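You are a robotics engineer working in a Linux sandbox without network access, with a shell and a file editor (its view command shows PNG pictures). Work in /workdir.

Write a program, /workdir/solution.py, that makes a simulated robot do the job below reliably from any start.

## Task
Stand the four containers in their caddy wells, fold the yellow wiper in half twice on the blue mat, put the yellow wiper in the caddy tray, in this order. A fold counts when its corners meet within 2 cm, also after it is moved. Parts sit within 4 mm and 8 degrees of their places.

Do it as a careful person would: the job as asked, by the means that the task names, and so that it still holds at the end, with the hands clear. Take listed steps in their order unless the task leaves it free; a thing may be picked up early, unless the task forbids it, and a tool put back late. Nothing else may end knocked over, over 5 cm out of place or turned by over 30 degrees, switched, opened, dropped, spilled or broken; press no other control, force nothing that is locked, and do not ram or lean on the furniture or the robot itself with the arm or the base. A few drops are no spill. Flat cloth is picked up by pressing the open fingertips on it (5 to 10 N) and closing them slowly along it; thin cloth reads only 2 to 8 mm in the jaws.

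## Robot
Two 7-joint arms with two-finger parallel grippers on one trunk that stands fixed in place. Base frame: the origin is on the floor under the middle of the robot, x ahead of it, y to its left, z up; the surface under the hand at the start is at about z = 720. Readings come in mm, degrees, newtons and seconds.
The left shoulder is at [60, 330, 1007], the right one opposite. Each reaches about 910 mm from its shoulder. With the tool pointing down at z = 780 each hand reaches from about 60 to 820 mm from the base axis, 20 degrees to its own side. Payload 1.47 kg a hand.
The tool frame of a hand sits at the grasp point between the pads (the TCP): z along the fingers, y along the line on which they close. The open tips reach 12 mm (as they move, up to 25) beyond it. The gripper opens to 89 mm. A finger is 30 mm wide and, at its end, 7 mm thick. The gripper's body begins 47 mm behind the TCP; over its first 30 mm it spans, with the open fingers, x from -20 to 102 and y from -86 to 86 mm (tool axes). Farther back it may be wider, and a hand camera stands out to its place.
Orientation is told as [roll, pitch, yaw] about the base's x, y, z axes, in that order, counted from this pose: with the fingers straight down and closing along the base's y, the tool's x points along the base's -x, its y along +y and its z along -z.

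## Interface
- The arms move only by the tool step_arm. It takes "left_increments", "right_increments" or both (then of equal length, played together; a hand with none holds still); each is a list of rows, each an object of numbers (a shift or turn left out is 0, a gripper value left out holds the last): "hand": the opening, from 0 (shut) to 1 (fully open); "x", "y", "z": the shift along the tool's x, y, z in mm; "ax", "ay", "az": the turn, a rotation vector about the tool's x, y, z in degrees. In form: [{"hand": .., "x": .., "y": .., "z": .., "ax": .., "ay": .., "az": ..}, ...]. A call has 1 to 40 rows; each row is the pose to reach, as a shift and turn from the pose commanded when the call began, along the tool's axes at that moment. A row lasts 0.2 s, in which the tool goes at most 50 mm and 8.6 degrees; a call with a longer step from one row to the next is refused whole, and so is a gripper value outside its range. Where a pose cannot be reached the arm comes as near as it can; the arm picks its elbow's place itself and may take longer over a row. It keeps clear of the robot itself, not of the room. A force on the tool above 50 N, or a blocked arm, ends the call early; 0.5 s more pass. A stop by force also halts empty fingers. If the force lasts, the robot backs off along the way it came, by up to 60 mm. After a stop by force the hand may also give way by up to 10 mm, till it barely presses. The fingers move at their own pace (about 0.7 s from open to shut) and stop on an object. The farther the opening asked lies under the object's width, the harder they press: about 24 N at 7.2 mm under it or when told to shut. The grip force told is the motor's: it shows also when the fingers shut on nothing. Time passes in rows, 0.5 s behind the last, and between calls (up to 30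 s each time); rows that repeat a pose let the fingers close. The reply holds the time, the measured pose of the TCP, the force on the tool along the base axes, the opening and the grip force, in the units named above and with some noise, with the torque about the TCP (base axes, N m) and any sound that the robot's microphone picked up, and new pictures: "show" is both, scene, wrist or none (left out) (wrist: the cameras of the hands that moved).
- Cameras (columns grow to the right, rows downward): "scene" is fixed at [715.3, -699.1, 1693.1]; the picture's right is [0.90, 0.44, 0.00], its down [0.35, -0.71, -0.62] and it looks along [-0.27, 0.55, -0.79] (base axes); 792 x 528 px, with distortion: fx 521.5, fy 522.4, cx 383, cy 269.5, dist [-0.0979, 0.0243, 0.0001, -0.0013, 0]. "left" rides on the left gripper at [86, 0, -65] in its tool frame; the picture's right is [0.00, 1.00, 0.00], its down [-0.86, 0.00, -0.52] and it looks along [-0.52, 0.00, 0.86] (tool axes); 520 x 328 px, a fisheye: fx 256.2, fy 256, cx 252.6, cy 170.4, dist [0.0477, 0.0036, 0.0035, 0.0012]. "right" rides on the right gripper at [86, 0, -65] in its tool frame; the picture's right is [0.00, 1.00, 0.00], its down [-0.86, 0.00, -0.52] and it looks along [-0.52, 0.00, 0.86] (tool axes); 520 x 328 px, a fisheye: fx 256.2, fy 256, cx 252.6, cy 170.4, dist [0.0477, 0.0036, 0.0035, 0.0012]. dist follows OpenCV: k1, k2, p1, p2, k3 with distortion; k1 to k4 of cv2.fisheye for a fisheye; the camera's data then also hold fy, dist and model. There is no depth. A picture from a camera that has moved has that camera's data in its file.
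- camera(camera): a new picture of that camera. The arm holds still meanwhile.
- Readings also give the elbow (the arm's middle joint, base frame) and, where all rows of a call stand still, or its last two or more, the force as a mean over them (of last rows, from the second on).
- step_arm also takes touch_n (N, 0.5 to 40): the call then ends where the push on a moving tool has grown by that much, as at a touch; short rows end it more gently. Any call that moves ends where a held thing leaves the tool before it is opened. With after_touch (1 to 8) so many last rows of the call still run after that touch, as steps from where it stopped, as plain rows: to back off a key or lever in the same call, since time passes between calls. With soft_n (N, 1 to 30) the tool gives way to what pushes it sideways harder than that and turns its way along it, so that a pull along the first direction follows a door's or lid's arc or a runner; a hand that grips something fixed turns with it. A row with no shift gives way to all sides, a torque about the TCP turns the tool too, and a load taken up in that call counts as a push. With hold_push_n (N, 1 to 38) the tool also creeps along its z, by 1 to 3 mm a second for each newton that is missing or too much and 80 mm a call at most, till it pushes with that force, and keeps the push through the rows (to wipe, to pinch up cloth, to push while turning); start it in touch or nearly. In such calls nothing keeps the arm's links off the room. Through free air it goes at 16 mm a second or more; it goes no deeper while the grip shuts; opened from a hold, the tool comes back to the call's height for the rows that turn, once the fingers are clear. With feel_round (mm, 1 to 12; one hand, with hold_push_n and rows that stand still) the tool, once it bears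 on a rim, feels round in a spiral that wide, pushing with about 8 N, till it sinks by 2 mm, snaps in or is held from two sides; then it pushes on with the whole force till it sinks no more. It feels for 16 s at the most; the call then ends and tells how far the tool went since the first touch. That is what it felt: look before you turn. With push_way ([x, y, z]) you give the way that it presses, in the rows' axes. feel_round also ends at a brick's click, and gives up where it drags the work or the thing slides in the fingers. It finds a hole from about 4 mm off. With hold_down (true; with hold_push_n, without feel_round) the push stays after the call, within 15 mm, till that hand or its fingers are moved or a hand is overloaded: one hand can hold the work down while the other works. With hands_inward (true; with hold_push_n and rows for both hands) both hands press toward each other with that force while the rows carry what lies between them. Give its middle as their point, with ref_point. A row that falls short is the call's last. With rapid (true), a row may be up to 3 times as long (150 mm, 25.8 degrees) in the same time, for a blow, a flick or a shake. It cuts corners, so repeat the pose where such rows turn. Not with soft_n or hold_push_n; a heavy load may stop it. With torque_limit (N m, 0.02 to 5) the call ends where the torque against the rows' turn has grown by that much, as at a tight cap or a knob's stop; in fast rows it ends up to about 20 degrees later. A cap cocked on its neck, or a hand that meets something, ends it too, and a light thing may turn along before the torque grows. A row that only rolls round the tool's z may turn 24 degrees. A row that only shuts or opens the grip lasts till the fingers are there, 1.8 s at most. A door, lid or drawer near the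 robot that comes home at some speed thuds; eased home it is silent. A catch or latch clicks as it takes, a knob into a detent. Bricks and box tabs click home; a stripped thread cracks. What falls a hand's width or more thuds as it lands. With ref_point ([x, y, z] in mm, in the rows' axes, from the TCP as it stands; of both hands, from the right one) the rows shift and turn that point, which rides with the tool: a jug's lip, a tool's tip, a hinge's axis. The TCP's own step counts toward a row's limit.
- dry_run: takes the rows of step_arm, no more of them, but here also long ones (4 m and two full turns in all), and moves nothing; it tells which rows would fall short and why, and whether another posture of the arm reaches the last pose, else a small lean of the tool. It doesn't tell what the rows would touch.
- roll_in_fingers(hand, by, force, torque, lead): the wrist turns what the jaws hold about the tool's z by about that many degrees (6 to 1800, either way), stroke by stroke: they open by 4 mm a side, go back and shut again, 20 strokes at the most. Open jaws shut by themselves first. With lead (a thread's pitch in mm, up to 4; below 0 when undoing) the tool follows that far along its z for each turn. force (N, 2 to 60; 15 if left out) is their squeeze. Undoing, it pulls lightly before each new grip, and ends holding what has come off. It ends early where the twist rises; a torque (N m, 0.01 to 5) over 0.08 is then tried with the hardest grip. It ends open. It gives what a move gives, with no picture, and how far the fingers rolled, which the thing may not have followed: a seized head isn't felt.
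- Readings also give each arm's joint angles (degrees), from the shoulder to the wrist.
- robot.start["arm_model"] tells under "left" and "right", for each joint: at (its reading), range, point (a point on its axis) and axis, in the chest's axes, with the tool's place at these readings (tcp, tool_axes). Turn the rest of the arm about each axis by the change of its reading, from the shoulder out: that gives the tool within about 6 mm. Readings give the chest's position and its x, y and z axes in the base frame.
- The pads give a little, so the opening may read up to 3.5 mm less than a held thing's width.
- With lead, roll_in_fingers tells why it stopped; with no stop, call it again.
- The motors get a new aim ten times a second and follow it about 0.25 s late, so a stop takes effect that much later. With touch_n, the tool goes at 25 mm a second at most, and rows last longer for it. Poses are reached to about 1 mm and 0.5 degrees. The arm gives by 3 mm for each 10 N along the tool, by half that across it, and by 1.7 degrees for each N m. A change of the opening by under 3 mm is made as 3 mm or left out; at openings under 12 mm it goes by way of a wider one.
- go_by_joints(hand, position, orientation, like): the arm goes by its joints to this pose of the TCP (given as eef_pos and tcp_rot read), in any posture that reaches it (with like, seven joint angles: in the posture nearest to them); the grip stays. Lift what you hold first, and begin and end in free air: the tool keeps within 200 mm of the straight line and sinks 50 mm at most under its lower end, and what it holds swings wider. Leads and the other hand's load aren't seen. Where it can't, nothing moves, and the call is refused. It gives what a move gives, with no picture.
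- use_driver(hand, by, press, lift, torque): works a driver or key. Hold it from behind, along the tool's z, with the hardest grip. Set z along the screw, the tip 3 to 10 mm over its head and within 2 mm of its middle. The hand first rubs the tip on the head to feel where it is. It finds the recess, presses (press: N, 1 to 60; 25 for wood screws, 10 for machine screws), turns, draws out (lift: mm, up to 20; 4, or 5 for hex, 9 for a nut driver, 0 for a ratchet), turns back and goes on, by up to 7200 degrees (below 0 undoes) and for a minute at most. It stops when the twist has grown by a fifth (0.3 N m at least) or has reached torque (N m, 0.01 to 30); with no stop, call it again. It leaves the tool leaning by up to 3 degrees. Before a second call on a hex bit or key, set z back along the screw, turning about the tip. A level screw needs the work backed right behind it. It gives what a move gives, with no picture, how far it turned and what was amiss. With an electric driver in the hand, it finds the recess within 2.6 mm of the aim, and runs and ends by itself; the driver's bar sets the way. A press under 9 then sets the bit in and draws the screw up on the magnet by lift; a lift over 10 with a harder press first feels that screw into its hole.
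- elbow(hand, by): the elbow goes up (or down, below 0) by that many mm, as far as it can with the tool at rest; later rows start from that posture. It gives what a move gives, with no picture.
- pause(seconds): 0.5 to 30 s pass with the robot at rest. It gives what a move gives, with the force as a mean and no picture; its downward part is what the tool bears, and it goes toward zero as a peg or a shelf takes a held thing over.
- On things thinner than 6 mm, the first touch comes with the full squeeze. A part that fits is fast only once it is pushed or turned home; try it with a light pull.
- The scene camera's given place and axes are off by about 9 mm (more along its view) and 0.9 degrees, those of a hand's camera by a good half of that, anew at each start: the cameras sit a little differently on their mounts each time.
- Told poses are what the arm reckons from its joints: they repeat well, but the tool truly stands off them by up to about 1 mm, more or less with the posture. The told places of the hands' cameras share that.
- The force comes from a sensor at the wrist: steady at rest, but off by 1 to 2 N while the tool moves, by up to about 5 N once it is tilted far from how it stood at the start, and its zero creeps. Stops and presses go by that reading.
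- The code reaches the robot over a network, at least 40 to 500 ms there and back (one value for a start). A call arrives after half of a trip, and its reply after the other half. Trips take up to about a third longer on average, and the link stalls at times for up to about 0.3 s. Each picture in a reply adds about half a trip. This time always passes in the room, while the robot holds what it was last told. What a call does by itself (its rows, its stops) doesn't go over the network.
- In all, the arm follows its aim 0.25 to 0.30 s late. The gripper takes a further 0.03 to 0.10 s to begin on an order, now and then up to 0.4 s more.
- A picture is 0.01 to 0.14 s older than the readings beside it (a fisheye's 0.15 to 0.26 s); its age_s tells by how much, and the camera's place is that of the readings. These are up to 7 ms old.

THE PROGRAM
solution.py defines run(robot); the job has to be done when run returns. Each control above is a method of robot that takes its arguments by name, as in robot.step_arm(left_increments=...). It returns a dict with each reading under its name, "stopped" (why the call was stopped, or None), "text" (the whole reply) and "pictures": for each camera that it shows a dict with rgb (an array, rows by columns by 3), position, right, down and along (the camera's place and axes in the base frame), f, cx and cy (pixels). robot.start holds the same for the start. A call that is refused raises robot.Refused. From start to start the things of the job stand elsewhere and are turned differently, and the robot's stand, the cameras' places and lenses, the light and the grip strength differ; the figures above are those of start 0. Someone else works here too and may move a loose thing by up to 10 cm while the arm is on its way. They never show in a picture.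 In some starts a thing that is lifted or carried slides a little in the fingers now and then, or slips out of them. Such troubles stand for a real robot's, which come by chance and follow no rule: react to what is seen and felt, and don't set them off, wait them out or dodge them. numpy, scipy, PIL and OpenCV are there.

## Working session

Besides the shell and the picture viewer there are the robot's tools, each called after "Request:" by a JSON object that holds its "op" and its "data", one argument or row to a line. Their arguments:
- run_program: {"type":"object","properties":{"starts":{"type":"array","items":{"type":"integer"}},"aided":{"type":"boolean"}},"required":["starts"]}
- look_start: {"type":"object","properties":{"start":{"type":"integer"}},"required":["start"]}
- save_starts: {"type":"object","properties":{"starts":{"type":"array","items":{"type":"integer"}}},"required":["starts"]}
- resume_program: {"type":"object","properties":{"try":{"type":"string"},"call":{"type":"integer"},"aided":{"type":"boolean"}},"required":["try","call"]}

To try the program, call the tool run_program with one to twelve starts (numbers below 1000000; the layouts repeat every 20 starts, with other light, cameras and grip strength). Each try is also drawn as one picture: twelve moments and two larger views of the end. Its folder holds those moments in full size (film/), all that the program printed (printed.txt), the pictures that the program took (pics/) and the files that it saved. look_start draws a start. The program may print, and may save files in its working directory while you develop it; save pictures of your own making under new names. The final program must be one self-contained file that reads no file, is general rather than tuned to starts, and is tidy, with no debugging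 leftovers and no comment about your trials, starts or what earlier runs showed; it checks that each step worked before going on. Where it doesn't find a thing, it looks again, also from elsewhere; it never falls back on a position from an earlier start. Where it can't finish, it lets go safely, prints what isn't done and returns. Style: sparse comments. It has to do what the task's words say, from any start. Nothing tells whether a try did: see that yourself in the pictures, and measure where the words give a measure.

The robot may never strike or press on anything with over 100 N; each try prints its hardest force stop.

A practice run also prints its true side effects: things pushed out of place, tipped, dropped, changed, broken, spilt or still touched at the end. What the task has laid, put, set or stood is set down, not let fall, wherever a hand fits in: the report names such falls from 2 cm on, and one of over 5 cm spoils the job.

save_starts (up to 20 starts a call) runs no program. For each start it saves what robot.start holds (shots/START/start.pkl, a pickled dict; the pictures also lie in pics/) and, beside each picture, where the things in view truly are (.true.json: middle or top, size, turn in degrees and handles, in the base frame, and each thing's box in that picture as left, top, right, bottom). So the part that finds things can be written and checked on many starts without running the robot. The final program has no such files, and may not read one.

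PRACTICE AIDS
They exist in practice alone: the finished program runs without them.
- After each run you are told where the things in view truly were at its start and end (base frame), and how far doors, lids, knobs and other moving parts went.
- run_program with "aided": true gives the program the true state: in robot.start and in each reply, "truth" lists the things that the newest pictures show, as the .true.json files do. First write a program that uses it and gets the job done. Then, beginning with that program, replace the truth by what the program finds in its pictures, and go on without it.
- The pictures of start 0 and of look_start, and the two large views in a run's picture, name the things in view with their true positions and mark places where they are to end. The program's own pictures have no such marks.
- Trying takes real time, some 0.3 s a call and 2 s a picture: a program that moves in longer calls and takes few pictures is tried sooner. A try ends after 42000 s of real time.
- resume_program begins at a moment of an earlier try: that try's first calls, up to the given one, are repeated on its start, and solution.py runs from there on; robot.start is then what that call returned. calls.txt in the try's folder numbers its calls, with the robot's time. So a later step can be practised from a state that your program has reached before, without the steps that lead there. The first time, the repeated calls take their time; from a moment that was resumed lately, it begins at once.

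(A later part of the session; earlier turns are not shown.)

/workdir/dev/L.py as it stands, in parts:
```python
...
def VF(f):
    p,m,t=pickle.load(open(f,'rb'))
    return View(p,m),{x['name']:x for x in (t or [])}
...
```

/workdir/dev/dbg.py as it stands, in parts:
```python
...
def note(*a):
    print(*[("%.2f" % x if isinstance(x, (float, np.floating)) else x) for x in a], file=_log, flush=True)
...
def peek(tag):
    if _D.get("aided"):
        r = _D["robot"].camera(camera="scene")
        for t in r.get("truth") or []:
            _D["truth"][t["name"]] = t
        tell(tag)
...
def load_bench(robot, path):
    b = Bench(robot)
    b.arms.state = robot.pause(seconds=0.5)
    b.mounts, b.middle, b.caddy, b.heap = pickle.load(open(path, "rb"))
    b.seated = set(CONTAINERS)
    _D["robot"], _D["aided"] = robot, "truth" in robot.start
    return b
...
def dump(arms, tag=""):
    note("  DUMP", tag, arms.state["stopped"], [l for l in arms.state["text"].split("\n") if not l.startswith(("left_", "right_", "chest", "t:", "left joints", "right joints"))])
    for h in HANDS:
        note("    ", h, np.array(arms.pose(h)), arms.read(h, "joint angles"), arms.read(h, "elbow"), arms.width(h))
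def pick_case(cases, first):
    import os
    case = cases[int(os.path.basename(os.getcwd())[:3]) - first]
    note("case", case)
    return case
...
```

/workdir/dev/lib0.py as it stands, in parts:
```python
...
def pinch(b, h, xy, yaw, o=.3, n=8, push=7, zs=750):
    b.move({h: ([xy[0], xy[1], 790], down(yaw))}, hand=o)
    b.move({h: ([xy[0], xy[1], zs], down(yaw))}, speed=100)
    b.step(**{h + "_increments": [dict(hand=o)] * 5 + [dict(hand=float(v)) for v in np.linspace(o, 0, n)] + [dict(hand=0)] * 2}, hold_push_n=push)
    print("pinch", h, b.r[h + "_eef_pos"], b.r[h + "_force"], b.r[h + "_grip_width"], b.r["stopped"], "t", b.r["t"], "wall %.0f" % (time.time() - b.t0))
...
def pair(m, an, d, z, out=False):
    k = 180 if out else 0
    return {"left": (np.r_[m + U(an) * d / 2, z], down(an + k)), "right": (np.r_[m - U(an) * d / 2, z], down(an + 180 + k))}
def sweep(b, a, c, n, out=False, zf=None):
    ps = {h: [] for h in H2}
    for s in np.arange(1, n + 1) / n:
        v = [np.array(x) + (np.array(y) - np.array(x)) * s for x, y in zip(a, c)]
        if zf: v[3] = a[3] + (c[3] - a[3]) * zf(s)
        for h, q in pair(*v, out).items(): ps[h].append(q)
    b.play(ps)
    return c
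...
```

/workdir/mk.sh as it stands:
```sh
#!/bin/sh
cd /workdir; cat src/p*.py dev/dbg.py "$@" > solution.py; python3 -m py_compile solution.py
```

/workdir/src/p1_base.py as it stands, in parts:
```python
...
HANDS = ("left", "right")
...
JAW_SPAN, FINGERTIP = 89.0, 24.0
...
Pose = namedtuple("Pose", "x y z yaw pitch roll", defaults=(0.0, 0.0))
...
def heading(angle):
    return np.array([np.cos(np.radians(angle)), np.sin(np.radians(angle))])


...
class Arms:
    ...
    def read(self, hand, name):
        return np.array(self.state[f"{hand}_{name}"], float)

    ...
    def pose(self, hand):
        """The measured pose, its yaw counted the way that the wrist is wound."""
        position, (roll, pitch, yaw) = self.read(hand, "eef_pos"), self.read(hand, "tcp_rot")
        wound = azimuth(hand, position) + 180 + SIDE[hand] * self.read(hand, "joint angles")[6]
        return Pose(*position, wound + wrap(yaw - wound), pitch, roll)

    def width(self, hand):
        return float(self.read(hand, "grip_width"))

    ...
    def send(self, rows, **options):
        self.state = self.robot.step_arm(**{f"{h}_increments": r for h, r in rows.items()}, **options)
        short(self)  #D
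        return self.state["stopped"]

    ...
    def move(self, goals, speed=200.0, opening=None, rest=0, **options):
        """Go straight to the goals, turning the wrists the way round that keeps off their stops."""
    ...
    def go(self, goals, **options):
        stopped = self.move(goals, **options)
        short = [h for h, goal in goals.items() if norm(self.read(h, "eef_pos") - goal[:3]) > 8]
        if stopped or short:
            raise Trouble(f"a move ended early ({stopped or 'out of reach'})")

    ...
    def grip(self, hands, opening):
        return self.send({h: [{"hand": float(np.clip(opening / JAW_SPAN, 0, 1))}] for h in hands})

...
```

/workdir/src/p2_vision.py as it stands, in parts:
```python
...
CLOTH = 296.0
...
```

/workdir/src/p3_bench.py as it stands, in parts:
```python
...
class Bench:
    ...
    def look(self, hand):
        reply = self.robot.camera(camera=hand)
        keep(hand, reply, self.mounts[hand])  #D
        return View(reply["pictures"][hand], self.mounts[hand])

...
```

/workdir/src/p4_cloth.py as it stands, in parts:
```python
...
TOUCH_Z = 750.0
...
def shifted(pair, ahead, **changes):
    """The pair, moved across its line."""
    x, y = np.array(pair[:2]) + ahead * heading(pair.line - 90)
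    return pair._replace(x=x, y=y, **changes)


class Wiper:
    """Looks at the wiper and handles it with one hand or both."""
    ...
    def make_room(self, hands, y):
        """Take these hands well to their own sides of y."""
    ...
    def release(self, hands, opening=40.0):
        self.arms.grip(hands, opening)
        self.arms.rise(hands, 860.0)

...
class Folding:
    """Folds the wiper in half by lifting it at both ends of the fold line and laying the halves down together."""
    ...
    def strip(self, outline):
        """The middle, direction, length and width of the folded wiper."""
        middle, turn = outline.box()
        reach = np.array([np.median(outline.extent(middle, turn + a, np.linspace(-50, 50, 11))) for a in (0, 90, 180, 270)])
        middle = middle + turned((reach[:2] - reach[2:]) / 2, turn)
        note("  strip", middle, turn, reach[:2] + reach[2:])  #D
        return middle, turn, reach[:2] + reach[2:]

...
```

```bash
cd /workdir; cat dev/dbg.py dev/m2.py dev/m3.py dev/cm.py dev/vm.py dev/zm.py dev/L.py; nproc; free -g
```

```text
import pickle, time
np.set_printoptions(precision=1, suppress=True, linewidth=200)
_log = open("log.txt", "w")
_D = dict(n=0, truth={}, t0=time.time())
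def note(*a):
    print(*[("%.2f" % x if isinstance(x, (float, np.floating)) else x) for x in a], file=_log, flush=True)
def keep(hand, reply, mount):
    _D["n"] += 1
    for t in reply.get("truth") or []:
        _D["truth"][t["name"]] = t
    pickle.dump((reply["pictures"][hand], mount, reply.get("truth")), open("v%03d_%s.pkl" % (_D["n"], hand), "wb"))
def off(c, spot):
    t = _D["truth"].get(c.name)
    return "v%d" % _D["n"], (np.round(spot - t["centre"][:2], 1).tolist() if t else None)
def corners_true():
    t = _D["truth"].get("yellow wiper")
    return np.array(t["own_corners"]) if t else None
def tell(tag):
    C = corners_true()
    if C is not None:
        note("  T", tag, str(C.astype(int).tolist()).replace(" ", ""), "d", str(np.r_[norm(C - np.roll(C, -1, 0)), norm(C[:2] - C[2:])].round().astype(int).tolist()).replace(" ", ""), _D["truth"]["yellow wiper"]["lies_open"])
def peek(tag):
    if _D.get("aided"):
        r = _D["robot"].camera(camera="scene")
        for t in r.get("truth") or []:
            _D["truth"][t["name"]] = t
        tell(tag)
_look = Bench.look
def _look2(self, hand):
    _D["robot"], _D["aided"] = self.robot, "truth" in self.robot.start
    _D["view"] = _look(self, hand)
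    return _D["view"]
Bench.look = _look2
def show(tag, o, w):
    v = _D["view"]; c = o.middle; H = 225
    im = np.ascontiguousarray(v.sample(v.rgb, lift(plane_grid(c, H, 1.0), 722))[::-1, ::-1, ::-1]).astype(np.uint8)
    px = lambda p: (int(round(H - (p[1] - c[1]))), int(round(H - (p[0] - c[0]))))
    for k in o.corners():
        cv2.putText(im, "%d" % (k.quality * 100), px(k.tip - 16 * k.legs.sum(0) + [-5, 10]), 0, .5, (255, 255, 255), 1)
    C = corners_true()
    for i, p in enumerate(C if C is not None else []):
        cv2.circle(im, px(p), 2, (0, 0, 255), -1); cv2.putText(im, str(i), px(p + [3, -3, 0]), 0, .5, (0, 0, 255), 1)
    cv2.putText(im, "v%d %s (%d,%d)" % (_D["n"], tag, *c), (3, 16), 0, .55, (0, 255, 0), 2)
    cv2.imwrite("c%03d.png" % _D["n"], im)
    tell("v%d %s" % (_D["n"], tag))
def save_bench(b):
    pickle.dump((b.mounts, b.middle, b.caddy, b.heap), open("bench.pkl", "wb"))
def load_bench(robot, path):
    b = Bench(robot)
    b.arms.state = robot.pause(seconds=0.5)
    b.mounts, b.middle, b.caddy, b.heap = pickle.load(open(path, "rb"))
    b.seated = set(CONTAINERS)
    _D["robot"], _D["aided"] = robot, "truth" in robot.start
    return b
def pairs_true(tag):
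    C = corners_true()
    if C is not None:
        note("  P", tag, {"%d%d" % (i, j): (C[i] - C[j]).astype(int).tolist() for i in range(4) for j in range(i) if norm(C[i] - C[j]) < 70})
def dump(arms, tag=""):
    note("  DUMP", tag, arms.state["stopped"], [l for l in arms.state["text"].split("\n") if not l.startswith(("left_", "right_", "chest", "t:", "left joints", "right joints"))])
    for h in HANDS:
        note("    ", h, np.array(arms.pose(h)), arms.read(h, "joint angles"), arms.read(h, "elbow"), arms.width(h))
def pick_case(cases, first):
    import os
    case = cases[int(os.path.basename(os.getcwd())[:3]) - first]
    note("case", case)
    return case
def short(arms):
    for l in arms.state["text"].split("\n"):
        if "out of reach" in l or "left the tool" in l or "blocked" in l:
            note("  SHORT", l.replace("out of reach, approached as far as the arm can", "")[:150], [np.round(arms.pose(h)).astype(int).tolist() for h in HANDS], "t", arms.state["t"])
def closeups(w, f, o, tag, yaws=(270, 225, 180)):
    b, arms = w.bench, w.arms
    middle, turn, size = f.strip(o)
    stack = middle + turned(size / 2, turn)
    for yaw in yaws:
        pose = view_pose(stack + 100 * heading(turn + yaw + 180), 79, turn + yaw, -20)
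        hands = [h for h in ("right", "left") if reachable(h, pose) and reachable(h, pose._replace(z=900))]
        if hands and b.clearance([pose], 89, b.obstacles())[0] > 4:
            h = hands[0]
            w.make_room([k for k in HANDS if k != h], pose.y)
            arms.rise([h], 900)
            arms.move({h: pose._replace(z=900)}, opening=89); arms.move({h: pose}, rest=2)
            b.look(h); note("  close", tag, yaw, "v%d" % _D["n"])
            arms.rise([h], 900)
def run(robot):
    bench = Bench(robot)
    bench.survey(0)
    Containers(bench).run()
    save_bench(bench)
    robot.pause(seconds=0.5)
    note("CLOTH", len(bench.seated), bench.arms.state["t"], bench.middle, bench.caddy)
    w = Wiper(bench); s = Spreading(w); f = Folding(w)
    for k in range(9):
        try:
            o = w.look("r%d" % k)
            tips = f.square(o)
            if tips is None:
                s.step(o)
                continue
            note("FLAT", k)
            f.first(tips)
            f.second(w.look("once"))
            o = w.look("twice"); closeups(w, f, o, "twice")
            f.lay(o, np.array([max(w.near_edge + 130, 400), w.lane]), 0)
            o = w.look("relaid"); closeups(w, f, o, "relaid")
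            f.lay(o, bench.caddy[:2], bench.caddy[2])
            o = w.look("tray", ["right"]); closeups(w, f, o, "tray", (270,))
            break
        except Trouble as t:
            note("TROUBLE", str(t)[:160], [np.array(bench.arms.pose(h)) for h in HANDS]); dump(bench.arms)
            w.let_go()
    bench.arms.park(HANDS)
def run(robot):
    b = load_bench(robot, "/workdir/runs/022_start4/bench.pkl")
    w = Wiper(b); f = Folding(w); w.spot = np.array([440., 100.])
    try:
        f.first(f.square(w.look("flat")))
        o = w.look("once")
        f.second(o)
        o = w.look("twice")
        f.store(o)
        o = w.look("tray", ["right"])
    except Trouble as t:
        note("TROUBLE", t); dump(b.arms)
import sys,glob,cv2,numpy as np
# cm.py size pattern [pattern..] : one row of cloth top views per run folder
S=int(sys.argv[1]); rows=[]
for pat in sys.argv[2:]:
    pat,_,sl=pat.partition('@')
    for d in sorted(glob.glob('/workdir/runs/'+pat+('' if 'start' in pat else '_*'))):
        f=sorted(glob.glob(d+'/c*.png'))
        if sl: f=eval('f['+sl+']')
        ims=[cv2.resize(cv2.imread(x),(S,S),interpolation=cv2.INTER_AREA) for x in f]
        n=1560//S
        for i in range(0,len(ims),n):
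            r=np.hstack((ims[i:i+n]+[ims[0]*0]*n)[:n]); cv2.putText(r,d.split('start')[-1],(3,S-5),0,.5,(255,0,255),2); rows.append(r)
im=np.vstack(rows); w=np.flatnonzero(im.any((0,2))).max()+1
cv2.imwrite('/workdir/dev/m.png',im[:,:w])
import sys,glob,pickle,cv2,numpy as np
# vm.py run:n,n run:n ...
ims=[]
for a in sys.argv[1:]:
    r,ns=a.split(':')
    run=sorted(glob.glob('/workdir/runs/'+r+('' if 'start' in r else '_*')))[0]
    for n in ns.split(','):
        f=glob.glob(run+'/v%03d_*.pkl'%int(n))[0]
        im=cv2.resize(pickle.load(open(f,'rb'))[0]['rgb'][...,::-1],(390,246),interpolation=cv2.INTER_AREA)
        cv2.putText(im,r+' '+f.split('/')[-1][:-4],(3,14),0,.5,(0,0,255),1); ims.append(im)
c=min(4,len(ims))
while len(ims)%c: ims.append(ims[0]*0)
cv2.imwrite('/workdir/dev/m.png',np.vstack([np.hstack(ims[i:i+c]) for i in range(0,len(ims),c)]))
import sys,glob,pickle,cv2,numpy as np
# zm.py half scale run[:n,n] ... : zoomed crops round the fingertips
H=int(sys.argv[1]); S=float(sys.argv[2]); rows=[]
for a in sys.argv[3:]:
    r,_,ns=a.partition(':')
    d=glob.glob('/workdir/runs/'+r+'*')[0]
    fs=sorted(glob.glob(d+'/v*.pkl')) if not ns else [glob.glob(d+'/v%03d_*.pkl'%int(n))[0] for n in ns.split(',')]
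    ims=[]
    for f in fs:
        p=pickle.load(open(f,'rb'))[0]; cx=int(p['cx'])
        im=cv2.resize(np.ascontiguousarray(p['rgb'][max(0,205-H):205+H,cx-H:cx+H,::-1]),None,fx=S,fy=S,interpolation=cv2.INTER_CUBIC)
        cv2.putText(im,r+' '+f.split('/')[-1][:-4],(3,14),0,.5,(0,0,255),1); ims.append(im)
    rows.append(np.hstack(ims))
W=max(r.shape[1] for r in rows)
cv2.imwrite('/workdir/dev/m.png',np.vstack([np.pad(r,((0,0),(0,W-r.shape[1]),(0,0))) for r in rows]))
import pickle,sys,time,glob
for f in sorted(glob.glob('/workdir/src/p*.py')): exec(open(f).read())
np.set_printoptions(precision=2,suppress=True,linewidth=170)
def note(*a): pass
def VF(f):
    p,m,t=pickle.load(open(f,'rb'))
    return View(p,m),{x['name']:x for x in (t or [])}
def V(run,n):
    return VF(glob.glob('/workdir/runs/%s/v%03d_*.pkl'%(run if 'start' in run else run+'_*',n))[0])
2
               total        used        free      shared  buff/cache   available
Mem:               3           0           2           0           0           3
Swap:              0           0           0
```

```bash
cd /workdir; for s in 3 7 8; do echo == $s; sed -n '/^FLAT/,$p' runs/044_start$s/log.txt | cut -c1-220 | head -44; done; python3 - <<'E'
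exec(open('dev/L.py').read())
import glob
f=sorted(glob.glob('/workdir/runs/044_start3/v*.pkl'))[-3]
v,t=VF(f); print(t['yellow wiper'])
E
```

```text
== 3
FLAT 6
  pinch 44.00 {'left': (2.5, 28.2, 746.3), 'right': (2.5, 25.6, 746.4)}
  T fold hang [[450,147,738],[449,-150,739],[456,-149,739],[454,149,737]] d [297,7,298,5,296,299] 0.06
  T fold top [[556,153,743],[277,52,744],[280,40,743],[560,140,742]] d [297,12,297,14,298,296] 0.08
  T fold laid [[566,127,722],[286,26,722],[288,22,721],[567,123,721]] d [298,5,297,4,297,297] 0.50
  T v49 once [[566,127,722],[286,26,722],[288,23,721],[567,123,721]] d [298,4,296,4,297,297] 0.51
  strip [449.4   7.6] 19.16 [296.  147.5]
  pinch 84.00 {'left': (4.7, 28.3, 747.4), 'right': (4.0, 27.7, 745.0)}
  T fold hang [[437,78,734],[412,73,743],[425,74,736],[436,74,732]] d [27,15,12,5,13,26] 0.06
  T fold top [[516,69,739],[487,74,748],[500,70,740],[511,66,736]] d [31,16,12,7,16,28] 0.06
  T fold laid [[485,77,723],[467,82,722],[478,74,721],[484,75,721]] d [19,14,6,3,8,18] 0.24
  T v50 twice [[484,76,723],[467,82,722],[479,74,721],[485,75,721]] d [18,14,6,2,6,19] 0.27
  strip [413.1  -0. ] 3.23 [151.  153.5]
  close twice 270 v51
  close twice 225 v52
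  close twice 180 v53
  strip [413.1  -0. ] 3.23 [151.  153.5]
  pinch 44.00 {'right': (11.2, 26.9, 747.3)}
  T lifted [[422,53,759],[392,57,748],[433,29,721],[438,32,723]] d [32,57,6,45,46,58] 0.12
  T v54 relaid [[473,64,721],[399,58,721],[469,19,721],[474,25,723]] d [74,80,8,39,45,82] 0.24
  strip [414.1  -8.1] 3.52 [148. 149.]
  close relaid 270 v55
  close relaid 225 v56
  close relaid 180 v57
  strip [414.1  -8.1] 3.52 [148. 149.]
  pinch 44.00 {'right': (8.7, 20.7, 747.0)}
  T lifted [[442,43,766],[404,28,730],[444,-38,721],[446,-23,721]] d [54,78,15,80,93,67] 0.15
TROUBLE a move ended early (out of reach) [array([399.9, 426.2, 979.4, 269.8,   0.2,   0.1]), array([ 377.1, -386.9,  785.2,  268.5,   -4.6,   43.5])]
  DUMP  None ["right hand out of reach, approached as far as the arm can: row 10 (row 10: the arm would meet the robot's body; short by 8.0 mm and 2.0 degrees)"]
     left [399.9 426.2 979.4 269.8   0.2   0.1] [ 131.8   26.7 -151.5  137.3   13.2   67.    62.2] [  17.9  246.1 1289.1] 34.70
     right [ 377.1 -386.9  785.2  268.5   -4.6   43.5] [ 34.5  37.2 -50.4 178.6 -22.6 -73.6 -71.9] [ 251.1 -248.3 1220. ] 3.10
  T v58 r7 [[519,-338,725],[485,-378,725],[470,-333,725],[479,-427,725]] d [52,47,94,98,49,49] 0.26
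  edge None
  area 0.26 stuck 0 t 672.00
  pinch 44.00 {'right': (3.7, 9.9, 755.9)}
  T v59 r8 [[410,-52,733],[520,113,726],[500,42,721],[500,-56,724]] d [198,74,98,91,131,170] 0.35
  edge None
  area 0.33 stuck 0 t 705.10
  single 0.86 [ 490.9 -117.3  750.   283.3    0.     0. ]
  pinch 44.00 {'left': (6.5, 21.2, 748.7)}
  T v60 kite [[437,205,737],[442,132,721],[439,57,721],[492,285,721]] d [75,75,234,98,149,161] 0.28
  T v61 kite [[437,205,737],[442,132,721],[439,57,721],[492,286,721]] d [75,75,235,99,149,162] 0.28
  neighbour (np.float64(0.6), array([423. ,  86.7, 750. , 235. ,   0. ,   0. ]), 1)
  pinch 44.00 {'right': (6.5, 8.7, 747.0)}
== 7
FLAT 7
  pinch 44.00 {'left': (2.3, 18.9, 746.2), 'right': (2.6, 10.1, 746.5)}
  T fold hang [[430,152,738],[438,-146,739],[446,-145,742],[442,148,738]] d [298,9,293,13,297,294] 0.06
  T fold top [[556,153,742],[279,41,742],[281,34,745],[552,144,743]] d [299,8,292,10,300,292] 0.08
  T fold laid [[563,130,722],[283,26,722],[286,18,721],[559,123,721]] d [299,9,292,8,299,293] 0.50
  T v68 once [[563,130,722],[283,26,722],[286,18,721],[559,123,721]] d [299,9,292,8,299,293] 0.52
  strip [448.   10.7] 20.35 [299. 147.]
  pinch 84.00 {'left': (5.3, 15.3, 748.1), 'right': (4.0, 21.9, 746.5)}
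  T fold hang [[434,76,735],[410,76,749],[418,67,734],[434,67,733]] d [28,19,16,9,18,30] 0.07
  T fold top [[516,68,738],[486,76,753],[489,64,737],[513,60,736]] d [34,20,24,9,27,36] 0.08
  T fold laid [[489,77,721],[456,80,721],[484,61,721],[487,71,721]] d [33,34,10,6,17,32] 0.24
  T v69 twice [[490,78,721],[457,80,721],[485,61,721],[489,71,721]] d [33,34,11,7,18,33] 0.27
  strip [415.4   4.1] 1.94 [152.5 150. ]
  close twice 270 v70
  close twice 225 v71
  close twice 180 v72
  strip [415.4   4.1] 1.94 [152.5 150. ]
  pinch 44.00 {'right': (3.6, 22.5, 748.0)}
  T lifted [[418,75,768],[374,46,761],[391,53,748],[414,66,767]] d [53,23,33,10,40,45] 0.08
  T v73 relaid [[464,71,721],[423,49,721],[441,46,721],[461,65,721]] d [47,18,28,7,34,41] 0.24
  strip [391.6   2.5] 0.38 [148.  144.5]
  close relaid 270 v74
  close relaid 225 v75
  close relaid 180 v76
  strip [391.6   2.5] 0.38 [148.  144.5]
  pinch 44.00 {'right': (4.0, 4.4, 748.8)}
  T lifted [[399,73,776],[352,37,768],[367,40,745],[385,59,765]] d [60,28,33,23,55,40] 0.08
TROUBLE a move ended early (out of reach) [array([399.5, 428.5, 979.5, 270. ,   0.1,  -0.2]), array([ 385.4, -338.6,  790.6,  269.8,   -0.7,   41.6])]
  DUMP  None ["right hand out of reach, approached as far as the arm can: row 10 (row 10: the arm would meet the robot's body; short by 16.0 mm and 5.0 degrees)"]
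     left [399.5 428.5 979.5 270.    0.1  -0.2] [ 131.4   26.4 -151.6  137.    13.1   67.2   62.1] [  19.9  247.  1290. ] 35.30
     right [ 385.4 -338.6  790.6  269.8   -0.7   41.6] [-18.2  16.3  16.7 181.1   3.2 -58.4 -96.6] [ 189.1 -356.  1274.1] 4.00
  T v77 r8 [[519,-252,725],[461,-282,731],[480,-284,725],[517,-261,725]] d [66,20,44,9,50,60] 0.24
  square [[511.0, -388.0], [510.0, -237.0], [378.0, -224.0], [366.0, -361.0]] [150.8 132.7 138.1 148. ] [211.2 190.6] 0.24
  edge None
  area 0.24 stuck 0 t 786.80
  pinch 44.00 {'right': (2.3, 7.1, 752.6)}
== 8
FLAT 6
  pinch 44.00 {'left': (2.4, 28.5, 746.5), 'right': (2.4, 22.1, 745.4)}
  T fold hang [[404,204,740],[402,-90,739],[400,-94,739],[402,203,740]] d [294,4,297,2,298,293] 0.08
  T fold top [[525,197,741],[253,84,744],[250,86,744],[524,199,742]] d [295,4,296,2,297,294] 0.08
  T fold laid [[532,172,721],[260,69,721],[255,75,722],[534,176,723]] d [291,8,297,5,293,294] 0.50
  T v59 once [[532,173,721],[260,69,721],[255,75,722],[534,176,723]] d [291,8,297,4,294,294] 0.51
  strip [419.   55.1] 20.03 [296.5 145.5]
  pinch 84.00 {'left': (6.0, 17.7, 747.7), 'right': (3.6, 28.0, 745.1)}
  T fold hang [[402,123,733],[389,110,734],[388,127,749],[404,125,734]] d [18,23,22,3,22,21] 0.07
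  T fold top [[509,118,735],[493,110,737],[499,128,751],[511,120,737]] d [18,24,20,3,21,21] 0.07
  T fold laid [[489,121,722],[483,110,721],[460,132,722],[489,123,724]] d [13,32,30,3,31,15] 0.24
  T v60 twice [[490,121,722],[484,110,721],[461,133,722],[490,123,724]] d [13,33,31,3,31,15] 0.27
  strip [413.   51.6] 0.08 [152.5 155.5]
  close twice 270 v61
  close twice 225 v62
  close twice 180 v63
  strip [413.   51.6] 0.08 [152.5 155.5]
  pinch 44.00 {'right': (4.4, 28.1, 747.7)}
  T lifted [[431,114,763],[384,106,764],[374,110,773],[431,111,766]] d [48,14,57,4,58,47] 0.09
  T v64 relaid [[461,122,724],[453,122,722],[437,130,721],[461,119,725]] d [8,18,27,3,25,9] 0.25
  strip [388.7  45.4] 0.75 [147.5 147.5]
  close relaid 270 v65
  close relaid 225 v66
  close relaid 180 v67
  strip [388.7  45.4] 0.75 [147.5 147.5]
  pinch 44.00 {'right': (8.4, 24.5, 748.5)}
  T lifted [[407,88,749],[384,102,752],[382,113,761],[404,83,757]] d [27,14,37,10,37,28] 0.08
TROUBLE a move ended early (out of reach) [array([400.6, 479.6, 980.4, 225.1,  -0.1,   0.1]), array([ 349.8, -292.3,  805.8,  271.4,    3.1,   34.5])]
  DUMP  None ["right hand out of reach, approached as far as the arm can: row 8 (row 8: the arm would meet the robot's body; short by 7.0 mm and 2.0 degrees)"]
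     left [400.6 479.6 980.4 225.1  -0.1   0.1] [ 123.    22.3 -150.5  133.8   11.9   66.4   11. ] [  44.2  258.  1295.1] 88.80
     right [ 349.8 -292.3  805.8  271.4    3.1   34.5] [-141.2   25.4  126.9  170.6 -137.4   10.5   27.8] [  10.1 -424.  1284.9] 3.60
  T v68 r7 [[468,-229,727],[457,-217,726],[443,-197,727],[468,-234,728]] d [16,24,45,5,41,20] 0.26
  square [[415.0, -366.0], [470.0, -234.0], [322.0, -169.0], [281.0, -305.0]] [143.2 161.8 141.4 146.6] [217.3 201.8] 0.26
  edge None
  area 0.26 stuck 0 t 749.90
  pinch 44.00 {'left': (2.4, 10.3, 752.8)}
  T v69 r8 [[470,75,721],[289,38,722],[411,161,726],[441,266,721]] d [185,173,109,193,104,274] 0.38
  edge None
  area 0.37 stuck 0 t 787.40
  single 0.92 [445.9  94.5 750.   17.7   0.    0. ]
  pinch 44.00 {'left': (2.4, 11.2, 747.5)}
TROUBLE a move ended early (out of reach) [array([ 422.5,  -77.2, 1100.6,  254.5,   -0.2,    0.1]), array([ 399.8, -448.7,  980.6,  179.8,    0.1,    0.2])]
  DUMP  None ['left hand out of reach, approached as far as the arm can: row 31 (row 31: joint 1 at its end (1 is at the shoulder); short by 11.0 mm and 8.0 degrees)']
     left [ 422.5  -77.2 1100.6  254.5   -0.2    0.1] [175.3 -38.9 -94.4  74.5 -39.4  99.1 146.6] [ 251.   293.1 1232.9] 2.80
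{'name': 'yellow wiper', 'centre': [448.0, 212.0, 738.0], 'corners': [[475.0, 330.0, 760.0], [378.0, 94.0, 723.0], [439.0, 57.0, 721.0], [503.0, 292.0, 739.0]], 'top_z': 779.0, 'own_corners': [[437.0, 205.0, 737.0], [442.0, 132.0, 721.0], [439.0, 57.0, 721.0], [492.0, 286.0, 721.0]], 'lies_open': 0.28}
```

```bash
cd /workdir; python3 dev/vm.py 044_start3:50,51,52,53 044_start7:69,70,71,72 044_start8:60,61,62,63 044_start8:64,65,66,67
```

```text
(no output)
```

View /workdir/dev/m.png

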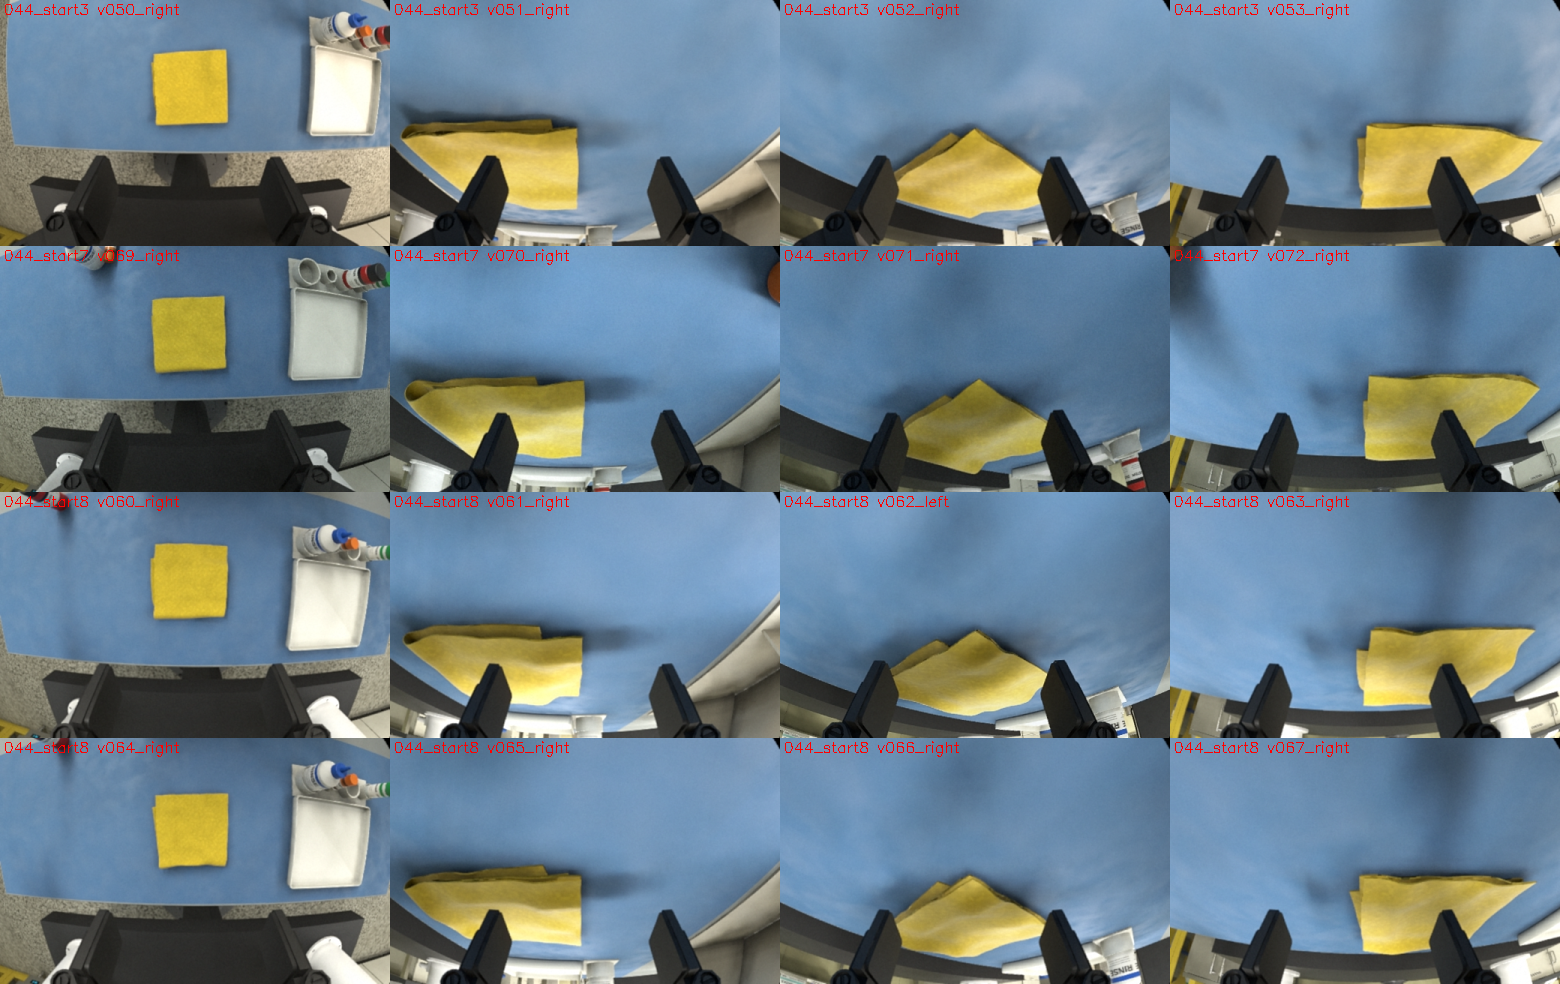

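```bash
cd /workdir; cat > dev/m5.py <<'E'
FIRST = 45
CASES = [dict(kind="worm", step=24, z=750.5), dict(kind="peel", back=18, inset=6, tilt=0), dict(kind="peel", back=18, inset=8, tilt=8)]
def finish(w, f, opening=44, way=-1):
    take = w.pair()._replace(z=TOUCH_Z)
    goal = take._replace(x=max(w.near_edge + 85, 360), y=w.lane, line=90)
    drop = (CLOTH - opening) / 2 + 10
    hang = take._replace(z=TOUCH_Z + drop + 15)
    top = shifted(goal, -way * (drop + 28), z=hang.z)
    w.sweep([take, hang], 80); peek("hang"); w.bench.look("left")
    w.sweep([hang, top], 80)
    w.sweep([top, goal._replace(z=754, lean=-way * 25)], 80)
    w.release(HANDS, 35)
    w.spot = np.array(shifted(goal, -way * CLOTH / 5)[:2])
    f.strip(w.look("twice"))
def run(robot):
    case = pick_case(CASES, FIRST)
    b = load_bench(robot, "/workdir/runs/022_start4/bench.pkl"); arms = b.arms
    w = Wiper(b); f = Folding(w); w.spot = np.array([458., 141.])
    middle, turn, size = np.array([458., 141.]), 22.3, np.array([296, 147.])
    peek("start")
    out = heading(turn + 90)
    def at(inset, z=TOUCH_Z, tilt=0, yaw=turn + 270):
        return Pose(*(middle + (size[1] / 2 - inset - 24 * np.sin(np.radians(tilt))) * out), z, yaw, tilt)
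    spine = at(size[1] - 13, yaw=turn + 90)
    try:
        w.make_room(["right"], middle[1] - 40)
        if case["kind"] == "worm":
            w.pinch({"left": at(size[1] - 14)}, (44,), 8); b.look("left")
            for inset in np.linspace(size[1] - 14, 14, int(round((size[1] - 28) / case["step"])) + 1)[1:]:
                arms.move({"left": arms.pose("left")._replace(z=case["z"] + 3)})
                arms.grip(["left"], 40)
                arms.move({"left": at(inset, case["z"])})
                arms.send({"left": [{"hand": x / JAW_SPAN} for x in (31., 22., 14., 0.)]})
                note("  worm", inset, arms.width("left")); b.look("left")
            w.pinch({"right": spine}, (40,), 4)
        else:
            p = at(30)
            arms.go({"left": p._replace(z=880)}, opening=44); arms.go({"left": p._replace(z=775)}); arms.move({"left": p._replace(z=752)}, speed=80)
            arms.send({"left": [{"x": 0.0}] * 4 + [{"x": -case["back"] * s} for s in (.25, .5, .75, 1)]}, hold_push_n=4)
            arms.move({"left": arms.pose("left")._replace(z=775)}); b.look("left")
            p = at(case["inset"], tilt=-case["tilt"])
            arms.go({"left": p._replace(z=775), "right": spine._replace(z=880)}, opening=44)
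            poses = {"left": p, "right": spine}
            arms.go({h: q._replace(z=775.0) for h, q in poses.items()})
            arms.move({h: q._replace(z=TOUCH_Z + 2) for h, q in poses.items()}, speed=80); b.look("left")
            arms.send({h: [{"hand": x / JAW_SPAN} for x in (44., 44., 44., 44., 35., 26., 17., 0.)] for h in poses}, hold_push_n=8)
            note("  widths", arms.width("left"), arms.width("right")); b.look("left")
        finish(w, f)
    except Trouble as t:
        note("TROUBLE", t); dump(b.arms)
E
./mk.sh dev/m5.py; grep -n "strip\|once" runs/03[4-9]_start4/log.txt | head -5
```

```text
runs/034_start4/log.txt:7:  T v2 once [[584, 31, 722], [577, 33, 721], [465, 306, 721], [470, 304, 725]] sides [7, 295, 7, 296] diag [300, 291] 0.52 wall 103
runs/034_start4/log.txt:8:  P once {'10': [-7, 2, -1], '32': [5, -2, 4]}
runs/034_start4/log.txt:9:  strip [458. 141.] 22.31 [149. 297.]
```

Request:
{"op": "resume_program", "data": {
  "try": "034_start4",
  "call": 214,
  "aided": true
}}

```text
start 4: the program ran to its end; ended at 480 s after 51 calls; force stops 0; side effects: none; picture: runs/045_start4/film.png
truly, at the start (base frame, mm): rinse bottle middle [343.0, 574.0, 790.0], turned -36.0 degrees; swab canister middle [376.0, 434.0, 773.0], turned 156.0 degrees; duster can middle [426.0, 246.0, 782.0], turned -12.0 degrees; lens fluid vial middle [636.0, 189.0, 764.0], turned 6.0 degrees; yellow wiper middle [407.0, 59.0, 734.0], its own corners [[439.0, 111.0, 721.0], [511.0, 81.0, 739.0], [327.0, -43.0, 721.0], [357.0, 141.0, 721.0]], 33% lying open; blue mat top [480.0, 70.0, 720.0], turned -90.0 degrees; caddy tray top [420.0, -240.0, 724.0], turned -90.0 degrees; wipe-down caddy middle [456.0, -240.0, 737.0],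 turned -90.0 degrees; laser line leaflet middle [791.0, 50.0, 853.0], turned 90.0 degrees
truly, at the end (base frame, mm): rinse bottle middle [561.0, -158.0, 794.0], turned -37.0 degrees; swab canister middle [560.0, -335.0, 777.0], turned 156.0 degrees; duster can middle [561.0, -276.0, 786.0], turned -11.0 degrees; lens fluid vial middle [560.0, -220.0, 768.0], turned 7.0 degrees; yellow wiper middle [405.0, 87.0, 730.0], its own corners [[418.0, -47.0, 727.0], [428.0, -47.0, 721.0], [536.0, 144.0, 724.0], [443.0, 228.0, 723.0]], 40% lying open; blue mat top [480.0, 70.0, 720.0], turned -90.0 degrees; caddy tray top [420.0, -240.0, 724.0], turned -90.0 degrees
```

```bash
cd /workdir; cut -c1-200 runs/045_start4/log.txt; python3 dev/vm.py 045:1,2,3,4,5,6,7,8
```

```text
case {'kind': 'worm', 'step': 24, 'z': 750.5}
  T start [[584,31,722],[577,33,721],[465,306,721],[470,304,725]] d [7,295,7,296,300,291] 0.52
  pinch 44 {'left': (2.3, 10.5, 746.5)}
  worm 109.20 2.00
  worm 85.40 2.00
  worm 61.60 2.00
  worm 37.80 2.00
  worm 14.00 2.00
  pinch 40 {'right': (3.5, 3.2, 747.2)}
  T hang [[536,60,810],[537,44,805],[480,184,721],[428,265,806]] d [17,173,128,232,163,246] 0.18
  T v8 twice [[418,-47,727],[428,-47,721],[536,144,724],[443,228,723]] d [12,219,125,276,225,275] 0.40
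  strip [411.1  91.1] -6.26 [125.  277.5]
```

View /workdir/dev/m.png

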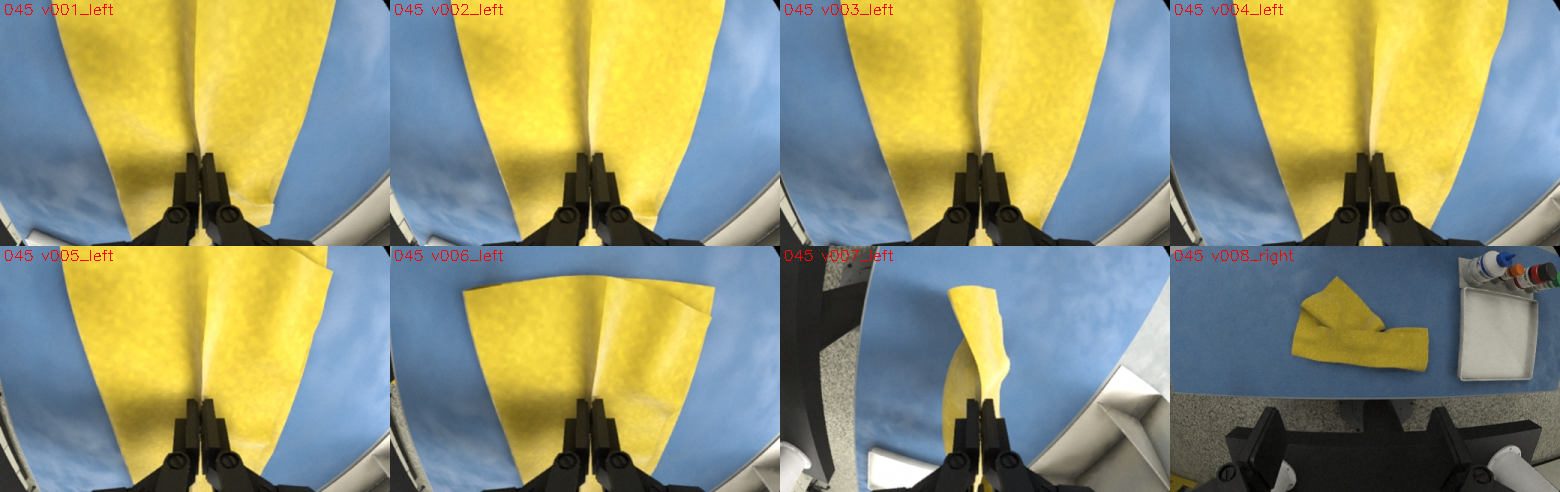

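```bash
cd /workdir; cut -c1-200 runs/043_start4/log.txt; sed -n '195,235p' runs/043_start4/calls.txt | cut -c1-60 | tr '\n' '|'; echo; grep -n "T v.*once" runs/04[0-3]_start4/log.txt | cut -c1-200
```

```text
  T v1 flat [[588,-48,721],[291,-47,722],[291,250,721],[584,245,723]] d [297,297,293,293,421,414] 1.00
  square [[587.0, -47.0], [583.0, 244.0], [291.0, 248.0], [293.0, -45.0]] [290.8 292.  292.9 293.7] [417.5 409.4] 0.98
  pinch 44.00 {'left': (2.3, 23.5, 746.2), 'right': (2.3, 23.5, 746.2)}
  T fold hang [[443,-50,738],[440,-47,740],[435,250,740],[442,244,740]] d [5,297,9,294,300,291] 0.08
  T fold top [[279,134,740],[284,139,743],[558,252,743],[552,243,743]] d [8,296,11,294,303,287] 0.09
  T fold laid [[287,108,733],[286,127,731],[565,228,721],[560,219,721]] d [19,297,10,295,303,289] 0.50
  T v2 once [[286,109,732],[286,128,729],[565,228,721],[560,219,721]] d [19,296,10,295,304,289] 0.52
  strip [447.2 107.6] 20.20 [299.5 146. ]
  pinch 84.00 {'left': (5.2, 23.6, 747.6), 'right': (3.5, 23.6, 746.6)}
  T fold hang [[405,164,734],[409,180,751],[427,174,734],[430,169,734]] d [24,25,6,25,24,29] 0.08
  T fold top [[477,166,738],[485,181,753],[500,168,738],[500,163,736]] d [23,25,5,23,23,29] 0.08
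  T fold laid [[488,165,721],[454,184,721],[490,173,721],[490,163,722]] d [39,38,10,3,8,42] 0.24
  T v3 twice [[488,165,721],[455,184,721],[490,173,721],[490,163,722]] d [38,37,10,3,8,41] 0.26
  strip [415.1  99.8] 1.74 [149.5 156.5]
  pinch 44.00 {'right': (4.1, 7.4, 748.0)}
  T store lifted [[399,150,744],[384,149,759],[420,163,763],[414,161,765]] d [21,39,7,28,31,33] 0.08
  T store [[488,-188,748],[472,-188,763],[513,-174,767],[505,-176,769]] d [22,44,8,30,34,36] 0.09
  T store [[480,-185,725],[460,-194,734],[503,-175,739],[500,-176,741]] d [24,47,4,27,29,44] 0.09
  T store [[473,-175,725],[462,-167,725],[476,-166,726],[471,-170,729]] d [14,14,7,7,10,10] 0.24
  T v4 tray [[473,-175,725],[462,-167,725],[475,-166,725],[470,-170,728]] d [14,13,7,7,9,9] 0.25
195 360.2 s step_arm|196 361.1 s step_arm|197 364.7 s step_arm|198 364.9 s camera|199 366.2 s pause|200 367.3 s step_arm|201 368.6 s step_arm|202 368.8 s camera|203 375.1 s step_arm|204 376.6 s step_arm|205 377.8 s step_arm|206 381.3 s step_arm|207 384.1 s step_arm|208 384.3 s camera|209 387.6 s step_arm|210 387.8 s camera|211 391.5 s step_arm|212 391.7 s camera|213 393.1 s step_arm|214 394.5 s step_arm|215 395.5 s step_arm|216 398.8 s step_arm|217 399.8 s step_arm|218 401.9 s step_arm|219 402.1 s camera|220 406.2 s step_arm|221 407.6 s step_arm|222 408.7 s step_arm|223 415.1 s step_arm|224 417.6 s step_arm|225 417.8 s camera|226 419.4 s step_arm|227 419.6 s camera|228 426.1 s step_arm|229 426.2 s camera|230 427.7 s step_arm|231 429.2 s step_arm|232 430.1 s step_arm|233 432.5 s step_arm|234 433.4 s step_arm|235 436.9 s step_arm|
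runs/043_start4/log.txt:7:  T v2 once [[286,109,732],[286,128,729],[565,228,721],[560,219,721]] d [19,296,10,295,304,289] 0.52
```

```bash
cd /workdir; cat > dev/m5.py <<'E'
FIRST = 46
CASES = [dict(kind="worm", step=30, z=750.5), dict(kind="peel", back=18, inset=6, tilt=0), dict(kind="plain", inset=4, tilt=8)]
O, S = "right", "left"
def finish(w, f, opening=44, way=-1):
    take = w.pair()._replace(z=TOUCH_Z)
    goal = shifted(take, way * 90)
    drop = (CLOTH - opening) / 2 + 10
    hang = take._replace(z=TOUCH_Z + drop + 15)
    top = shifted(goal, -way * (drop + 28), z=hang.z)
    w.sweep([take, hang], 80); peek("hang"); w.bench.look(O)
    w.sweep([hang, top], 80)
    w.sweep([top, goal._replace(z=754, lean=-way * 25)], 80)
    w.release(HANDS, 35)
    w.spot = np.array(shifted(goal, -way * CLOTH / 5)[:2])
    f.strip(w.look("twice"))
def run(robot):
    case = pick_case(CASES, FIRST)
    b = load_bench(robot, "/workdir/runs/022_start4/bench.pkl"); arms = b.arms
    w = Wiper(b); f = Folding(w); w.spot = np.array([458., 141.])
    middle, turn, size = np.array([458., 141.]), 22.3 - 90, np.array([296, 149.])
    peek("start")
    out = heading(turn + 90)
    def at(inset, z=TOUCH_Z, tilt=0, yaw=turn + 270):
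        return Pose(*(middle + (size[1] / 2 - inset - 24 * np.sin(np.radians(tilt))) * out), z, yaw, tilt)
    spine = at(size[1] - 13, yaw=turn + 90)
    try:
        w.make_room([S], middle[1])
        if case["kind"] == "worm":
            w.pinch({O: at(size[1] - 14)}, (44,), 8); b.look(O)
            for inset in np.linspace(size[1] - 14, 14, int(round((size[1] - 28) / case["step"])) + 1)[1:]:
                arms.move({O: arms.pose(O)._replace(z=case["z"] + 3)})
                arms.grip([O], 40)
                arms.move({O: at(inset, case["z"])})
                arms.send({O: [{"hand": x / JAW_SPAN} for x in (31., 22., 14., 0.)]})
                note("  worm", inset, arms.width(O)); b.look(O)
            w.pinch({S: spine}, (40,), 4)
        else:
            if case["kind"] == "peel":
                p = at(30)
                arms.go({O: p._replace(z=880)}, opening=44); arms.go({O: p._replace(z=775)}); arms.move({O: p._replace(z=752)}, speed=80)
                arms.send({O: [{"x": 0.0}] * 4 + [{"x": -case["back"] * s} for s in (.25, .5, .75, 1)]}, hold_push_n=4)
                arms.move({O: arms.pose(O)._replace(z=775)}); b.look(O)
            w.pinch({O: at(case["inset"], tilt=-case["tilt"]), S: spine}, (44,), 8); b.look(O)
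        finish(w, f)
    except Trouble as t:
        note("TROUBLE", t); dump(b.arms)
E
./mk.sh dev/m5.py
```

```text
(no output)
```

Request:
{"op": "resume_program", "data": {
  "try": "034_start4",
  "call": 214,
  "aided": true
}}

```text
start 4: the program ran to its end; ended at 450 s after 31 calls; force stops 0; side effects: wk wiper is still touched; picture: runs/046_start4/film.png
truly, at the start (base frame, mm): rinse bottle middle [343.0, 574.0, 790.0], turned -36.0 degrees; swab canister middle [376.0, 434.0, 773.0], turned 156.0 degrees; duster can middle [426.0, 246.0, 782.0], turned -12.0 degrees; lens fluid vial middle [636.0, 189.0, 764.0], turned 6.0 degrees; yellow wiper middle [407.0, 59.0, 734.0], its own corners [[439.0, 111.0, 721.0], [511.0, 81.0, 739.0], [327.0, -43.0, 721.0], [357.0, 141.0, 721.0]], 33% lying open; blue mat top [480.0, 70.0, 720.0], turned -90.0 degrees; caddy tray top [420.0, -240.0, 724.0], turned -90.0 degrees; wipe-down caddy middle [456.0, -240.0, 737.0], turned -90.0 degrees; laser line leaflet middle [791.0, 50.0, 853.0], turned 90.0 degrees
truly, at the end (base frame, mm): rinse bottle middle [561.0, -158.0, 794.0], turned -37.0 degrees; swab canister middle [560.0, -335.0, 777.0], turned 156.0 degrees; duster can middle [561.0, -276.0, 786.0], turned -11.0 degrees; lens fluid vial middle [560.0, -220.0, 768.0], turned 7.0 degrees; yellow wiper middle [456.0, 140.0, 724.0], its own corners [[574.0, 42.0, 722.0], [567.0, 42.0, 721.0], [466.0, 290.0, 721.0], [469.0, 289.0, 724.0]], 47% lying open; blue mat top [480.0, 70.0, 720.0], turned -90.0 degrees; caddy tray top [420.0, -240.0, 724.0], turned -90.0 degrees; laser line leaflet middle [791.0, 50.0, 853.0], turned 90.0 degrees; wipe-down caddy middle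 [456.0, -240.0, 737.0], turned -90.0 degrees; beam shield middle [920.0, 355.0, 775.0], turned 180.0 degrees
```

Request:
{"op": "resume_program", "data": {
  "try": "034_start4",
  "call": 214,
  "aided": true
}}

```text
start 4: the program ran to its end; ended at 411 s after 12 calls; force stops 0; side effects: none; picture: runs/047_start4/film.png
truly, at the start (base frame, mm): rinse bottle middle [343.0, 574.0, 790.0], turned -36.0 degrees; swab canister middle [376.0, 434.0, 773.0], turned 156.0 degrees; duster can middle [426.0, 246.0, 782.0], turned -12.0 degrees; lens fluid vial middle [636.0, 189.0, 764.0], turned 6.0 degrees; yellow wiper middle [407.0, 59.0, 734.0], its own corners [[439.0, 111.0, 721.0], [511.0, 81.0, 739.0], [327.0, -43.0, 721.0], [357.0, 141.0, 721.0]], 33% lying open; blue mat top [480.0, 70.0, 720.0], turned -90.0 degrees; caddy tray top [420.0, -240.0, 724.0], turned -90.0 degrees; wipe-down caddy middle [456.0, -240.0, 737.0], turned -90.0 degrees; laser line leaflet middle [791.0, 50.0, 853.0], turned 90.0 degrees
truly, at the end (base frame, mm): rinse bottle middle [561.0, -158.0, 794.0], turned -37.0 degrees; swab canister middle [560.0, -335.0, 777.0], turned 156.0 degrees; duster can middle [561.0, -276.0, 786.0], turned -11.0 degrees; lens fluid vial middle [560.0, -220.0, 768.0], turned 7.0 degrees; yellow wiper middle [445.0, 137.0, 723.0], its own corners [[570.0, 27.0, 722.0], [563.0, 29.0, 721.0], [452.0, 300.0, 721.0], [457.0, 298.0, 725.0]], 52% lying open; blue mat top [480.0, 70.0, 720.0], turned -90.0 degrees; caddy tray top [420.0, -240.0, 724.0], turned -90.0 degrees; laser line leaflet middle [791.0, 50.0, 853.0], turned 90.0 degrees; wipe-down caddy middle [456.0, -240.0, 737.0], turned -90.0 degrees
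```

Request:
{"op": "resume_program", "data": {
  "try": "034_start4",
  "call": 214,
  "aided": true
}}

```text
start 4: the program ran to its end; ended at 401 s after 6 calls; force stops 0; side effects: none; picture: runs/048_start4/film.png
truly, at the start (base frame, mm): rinse bottle middle [343.0, 574.0, 790.0], turned -36.0 degrees; swab canister middle [376.0, 434.0, 773.0], turned 156.0 degrees; duster can middle [426.0, 246.0, 782.0], turned -12.0 degrees; lens fluid vial middle [636.0, 189.0, 764.0], turned 6.0 degrees; yellow wiper middle [407.0, 59.0, 734.0], its own corners [[439.0, 111.0, 721.0], [511.0, 81.0, 739.0], [327.0, -43.0, 721.0], [357.0, 141.0, 721.0]], 33% lying open; blue mat top [480.0, 70.0, 720.0], turned -90.0 degrees; caddy tray top [420.0, -240.0, 724.0], turned -90.0 degrees; wipe-down caddy middle [456.0, -240.0, 737.0], turned -90.0 degrees; laser line leaflet middle [791.0, 50.0, 853.0], turned 90.0 degrees
truly, at the end (base frame, mm): rinse bottle middle [561.0, -158.0, 794.0], turned -37.0 degrees; swab canister middle [560.0, -335.0, 777.0], turned 156.0 degrees; duster can middle [561.0, -276.0, 786.0], turned -11.0 degrees; lens fluid vial middle [560.0, -220.0, 768.0], turned 7.0 degrees; yellow wiper middle [459.0, 142.0, 723.0], its own corners [[584.0, 31.0, 722.0], [577.0, 33.0, 721.0], [465.0, 306.0, 721.0], [470.0, 304.0, 725.0]], 52% lying open; blue mat top [480.0, 70.0, 720.0], turned -90.0 degrees; caddy tray top [420.0, -240.0, 724.0], turned -90.0 degrees; laser line leaflet middle [791.0, 50.0, 853.0], turned 90.0 degrees; wipe-down caddy middle [456.0, -240.0, 737.0], turned -90.0 degrees
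```

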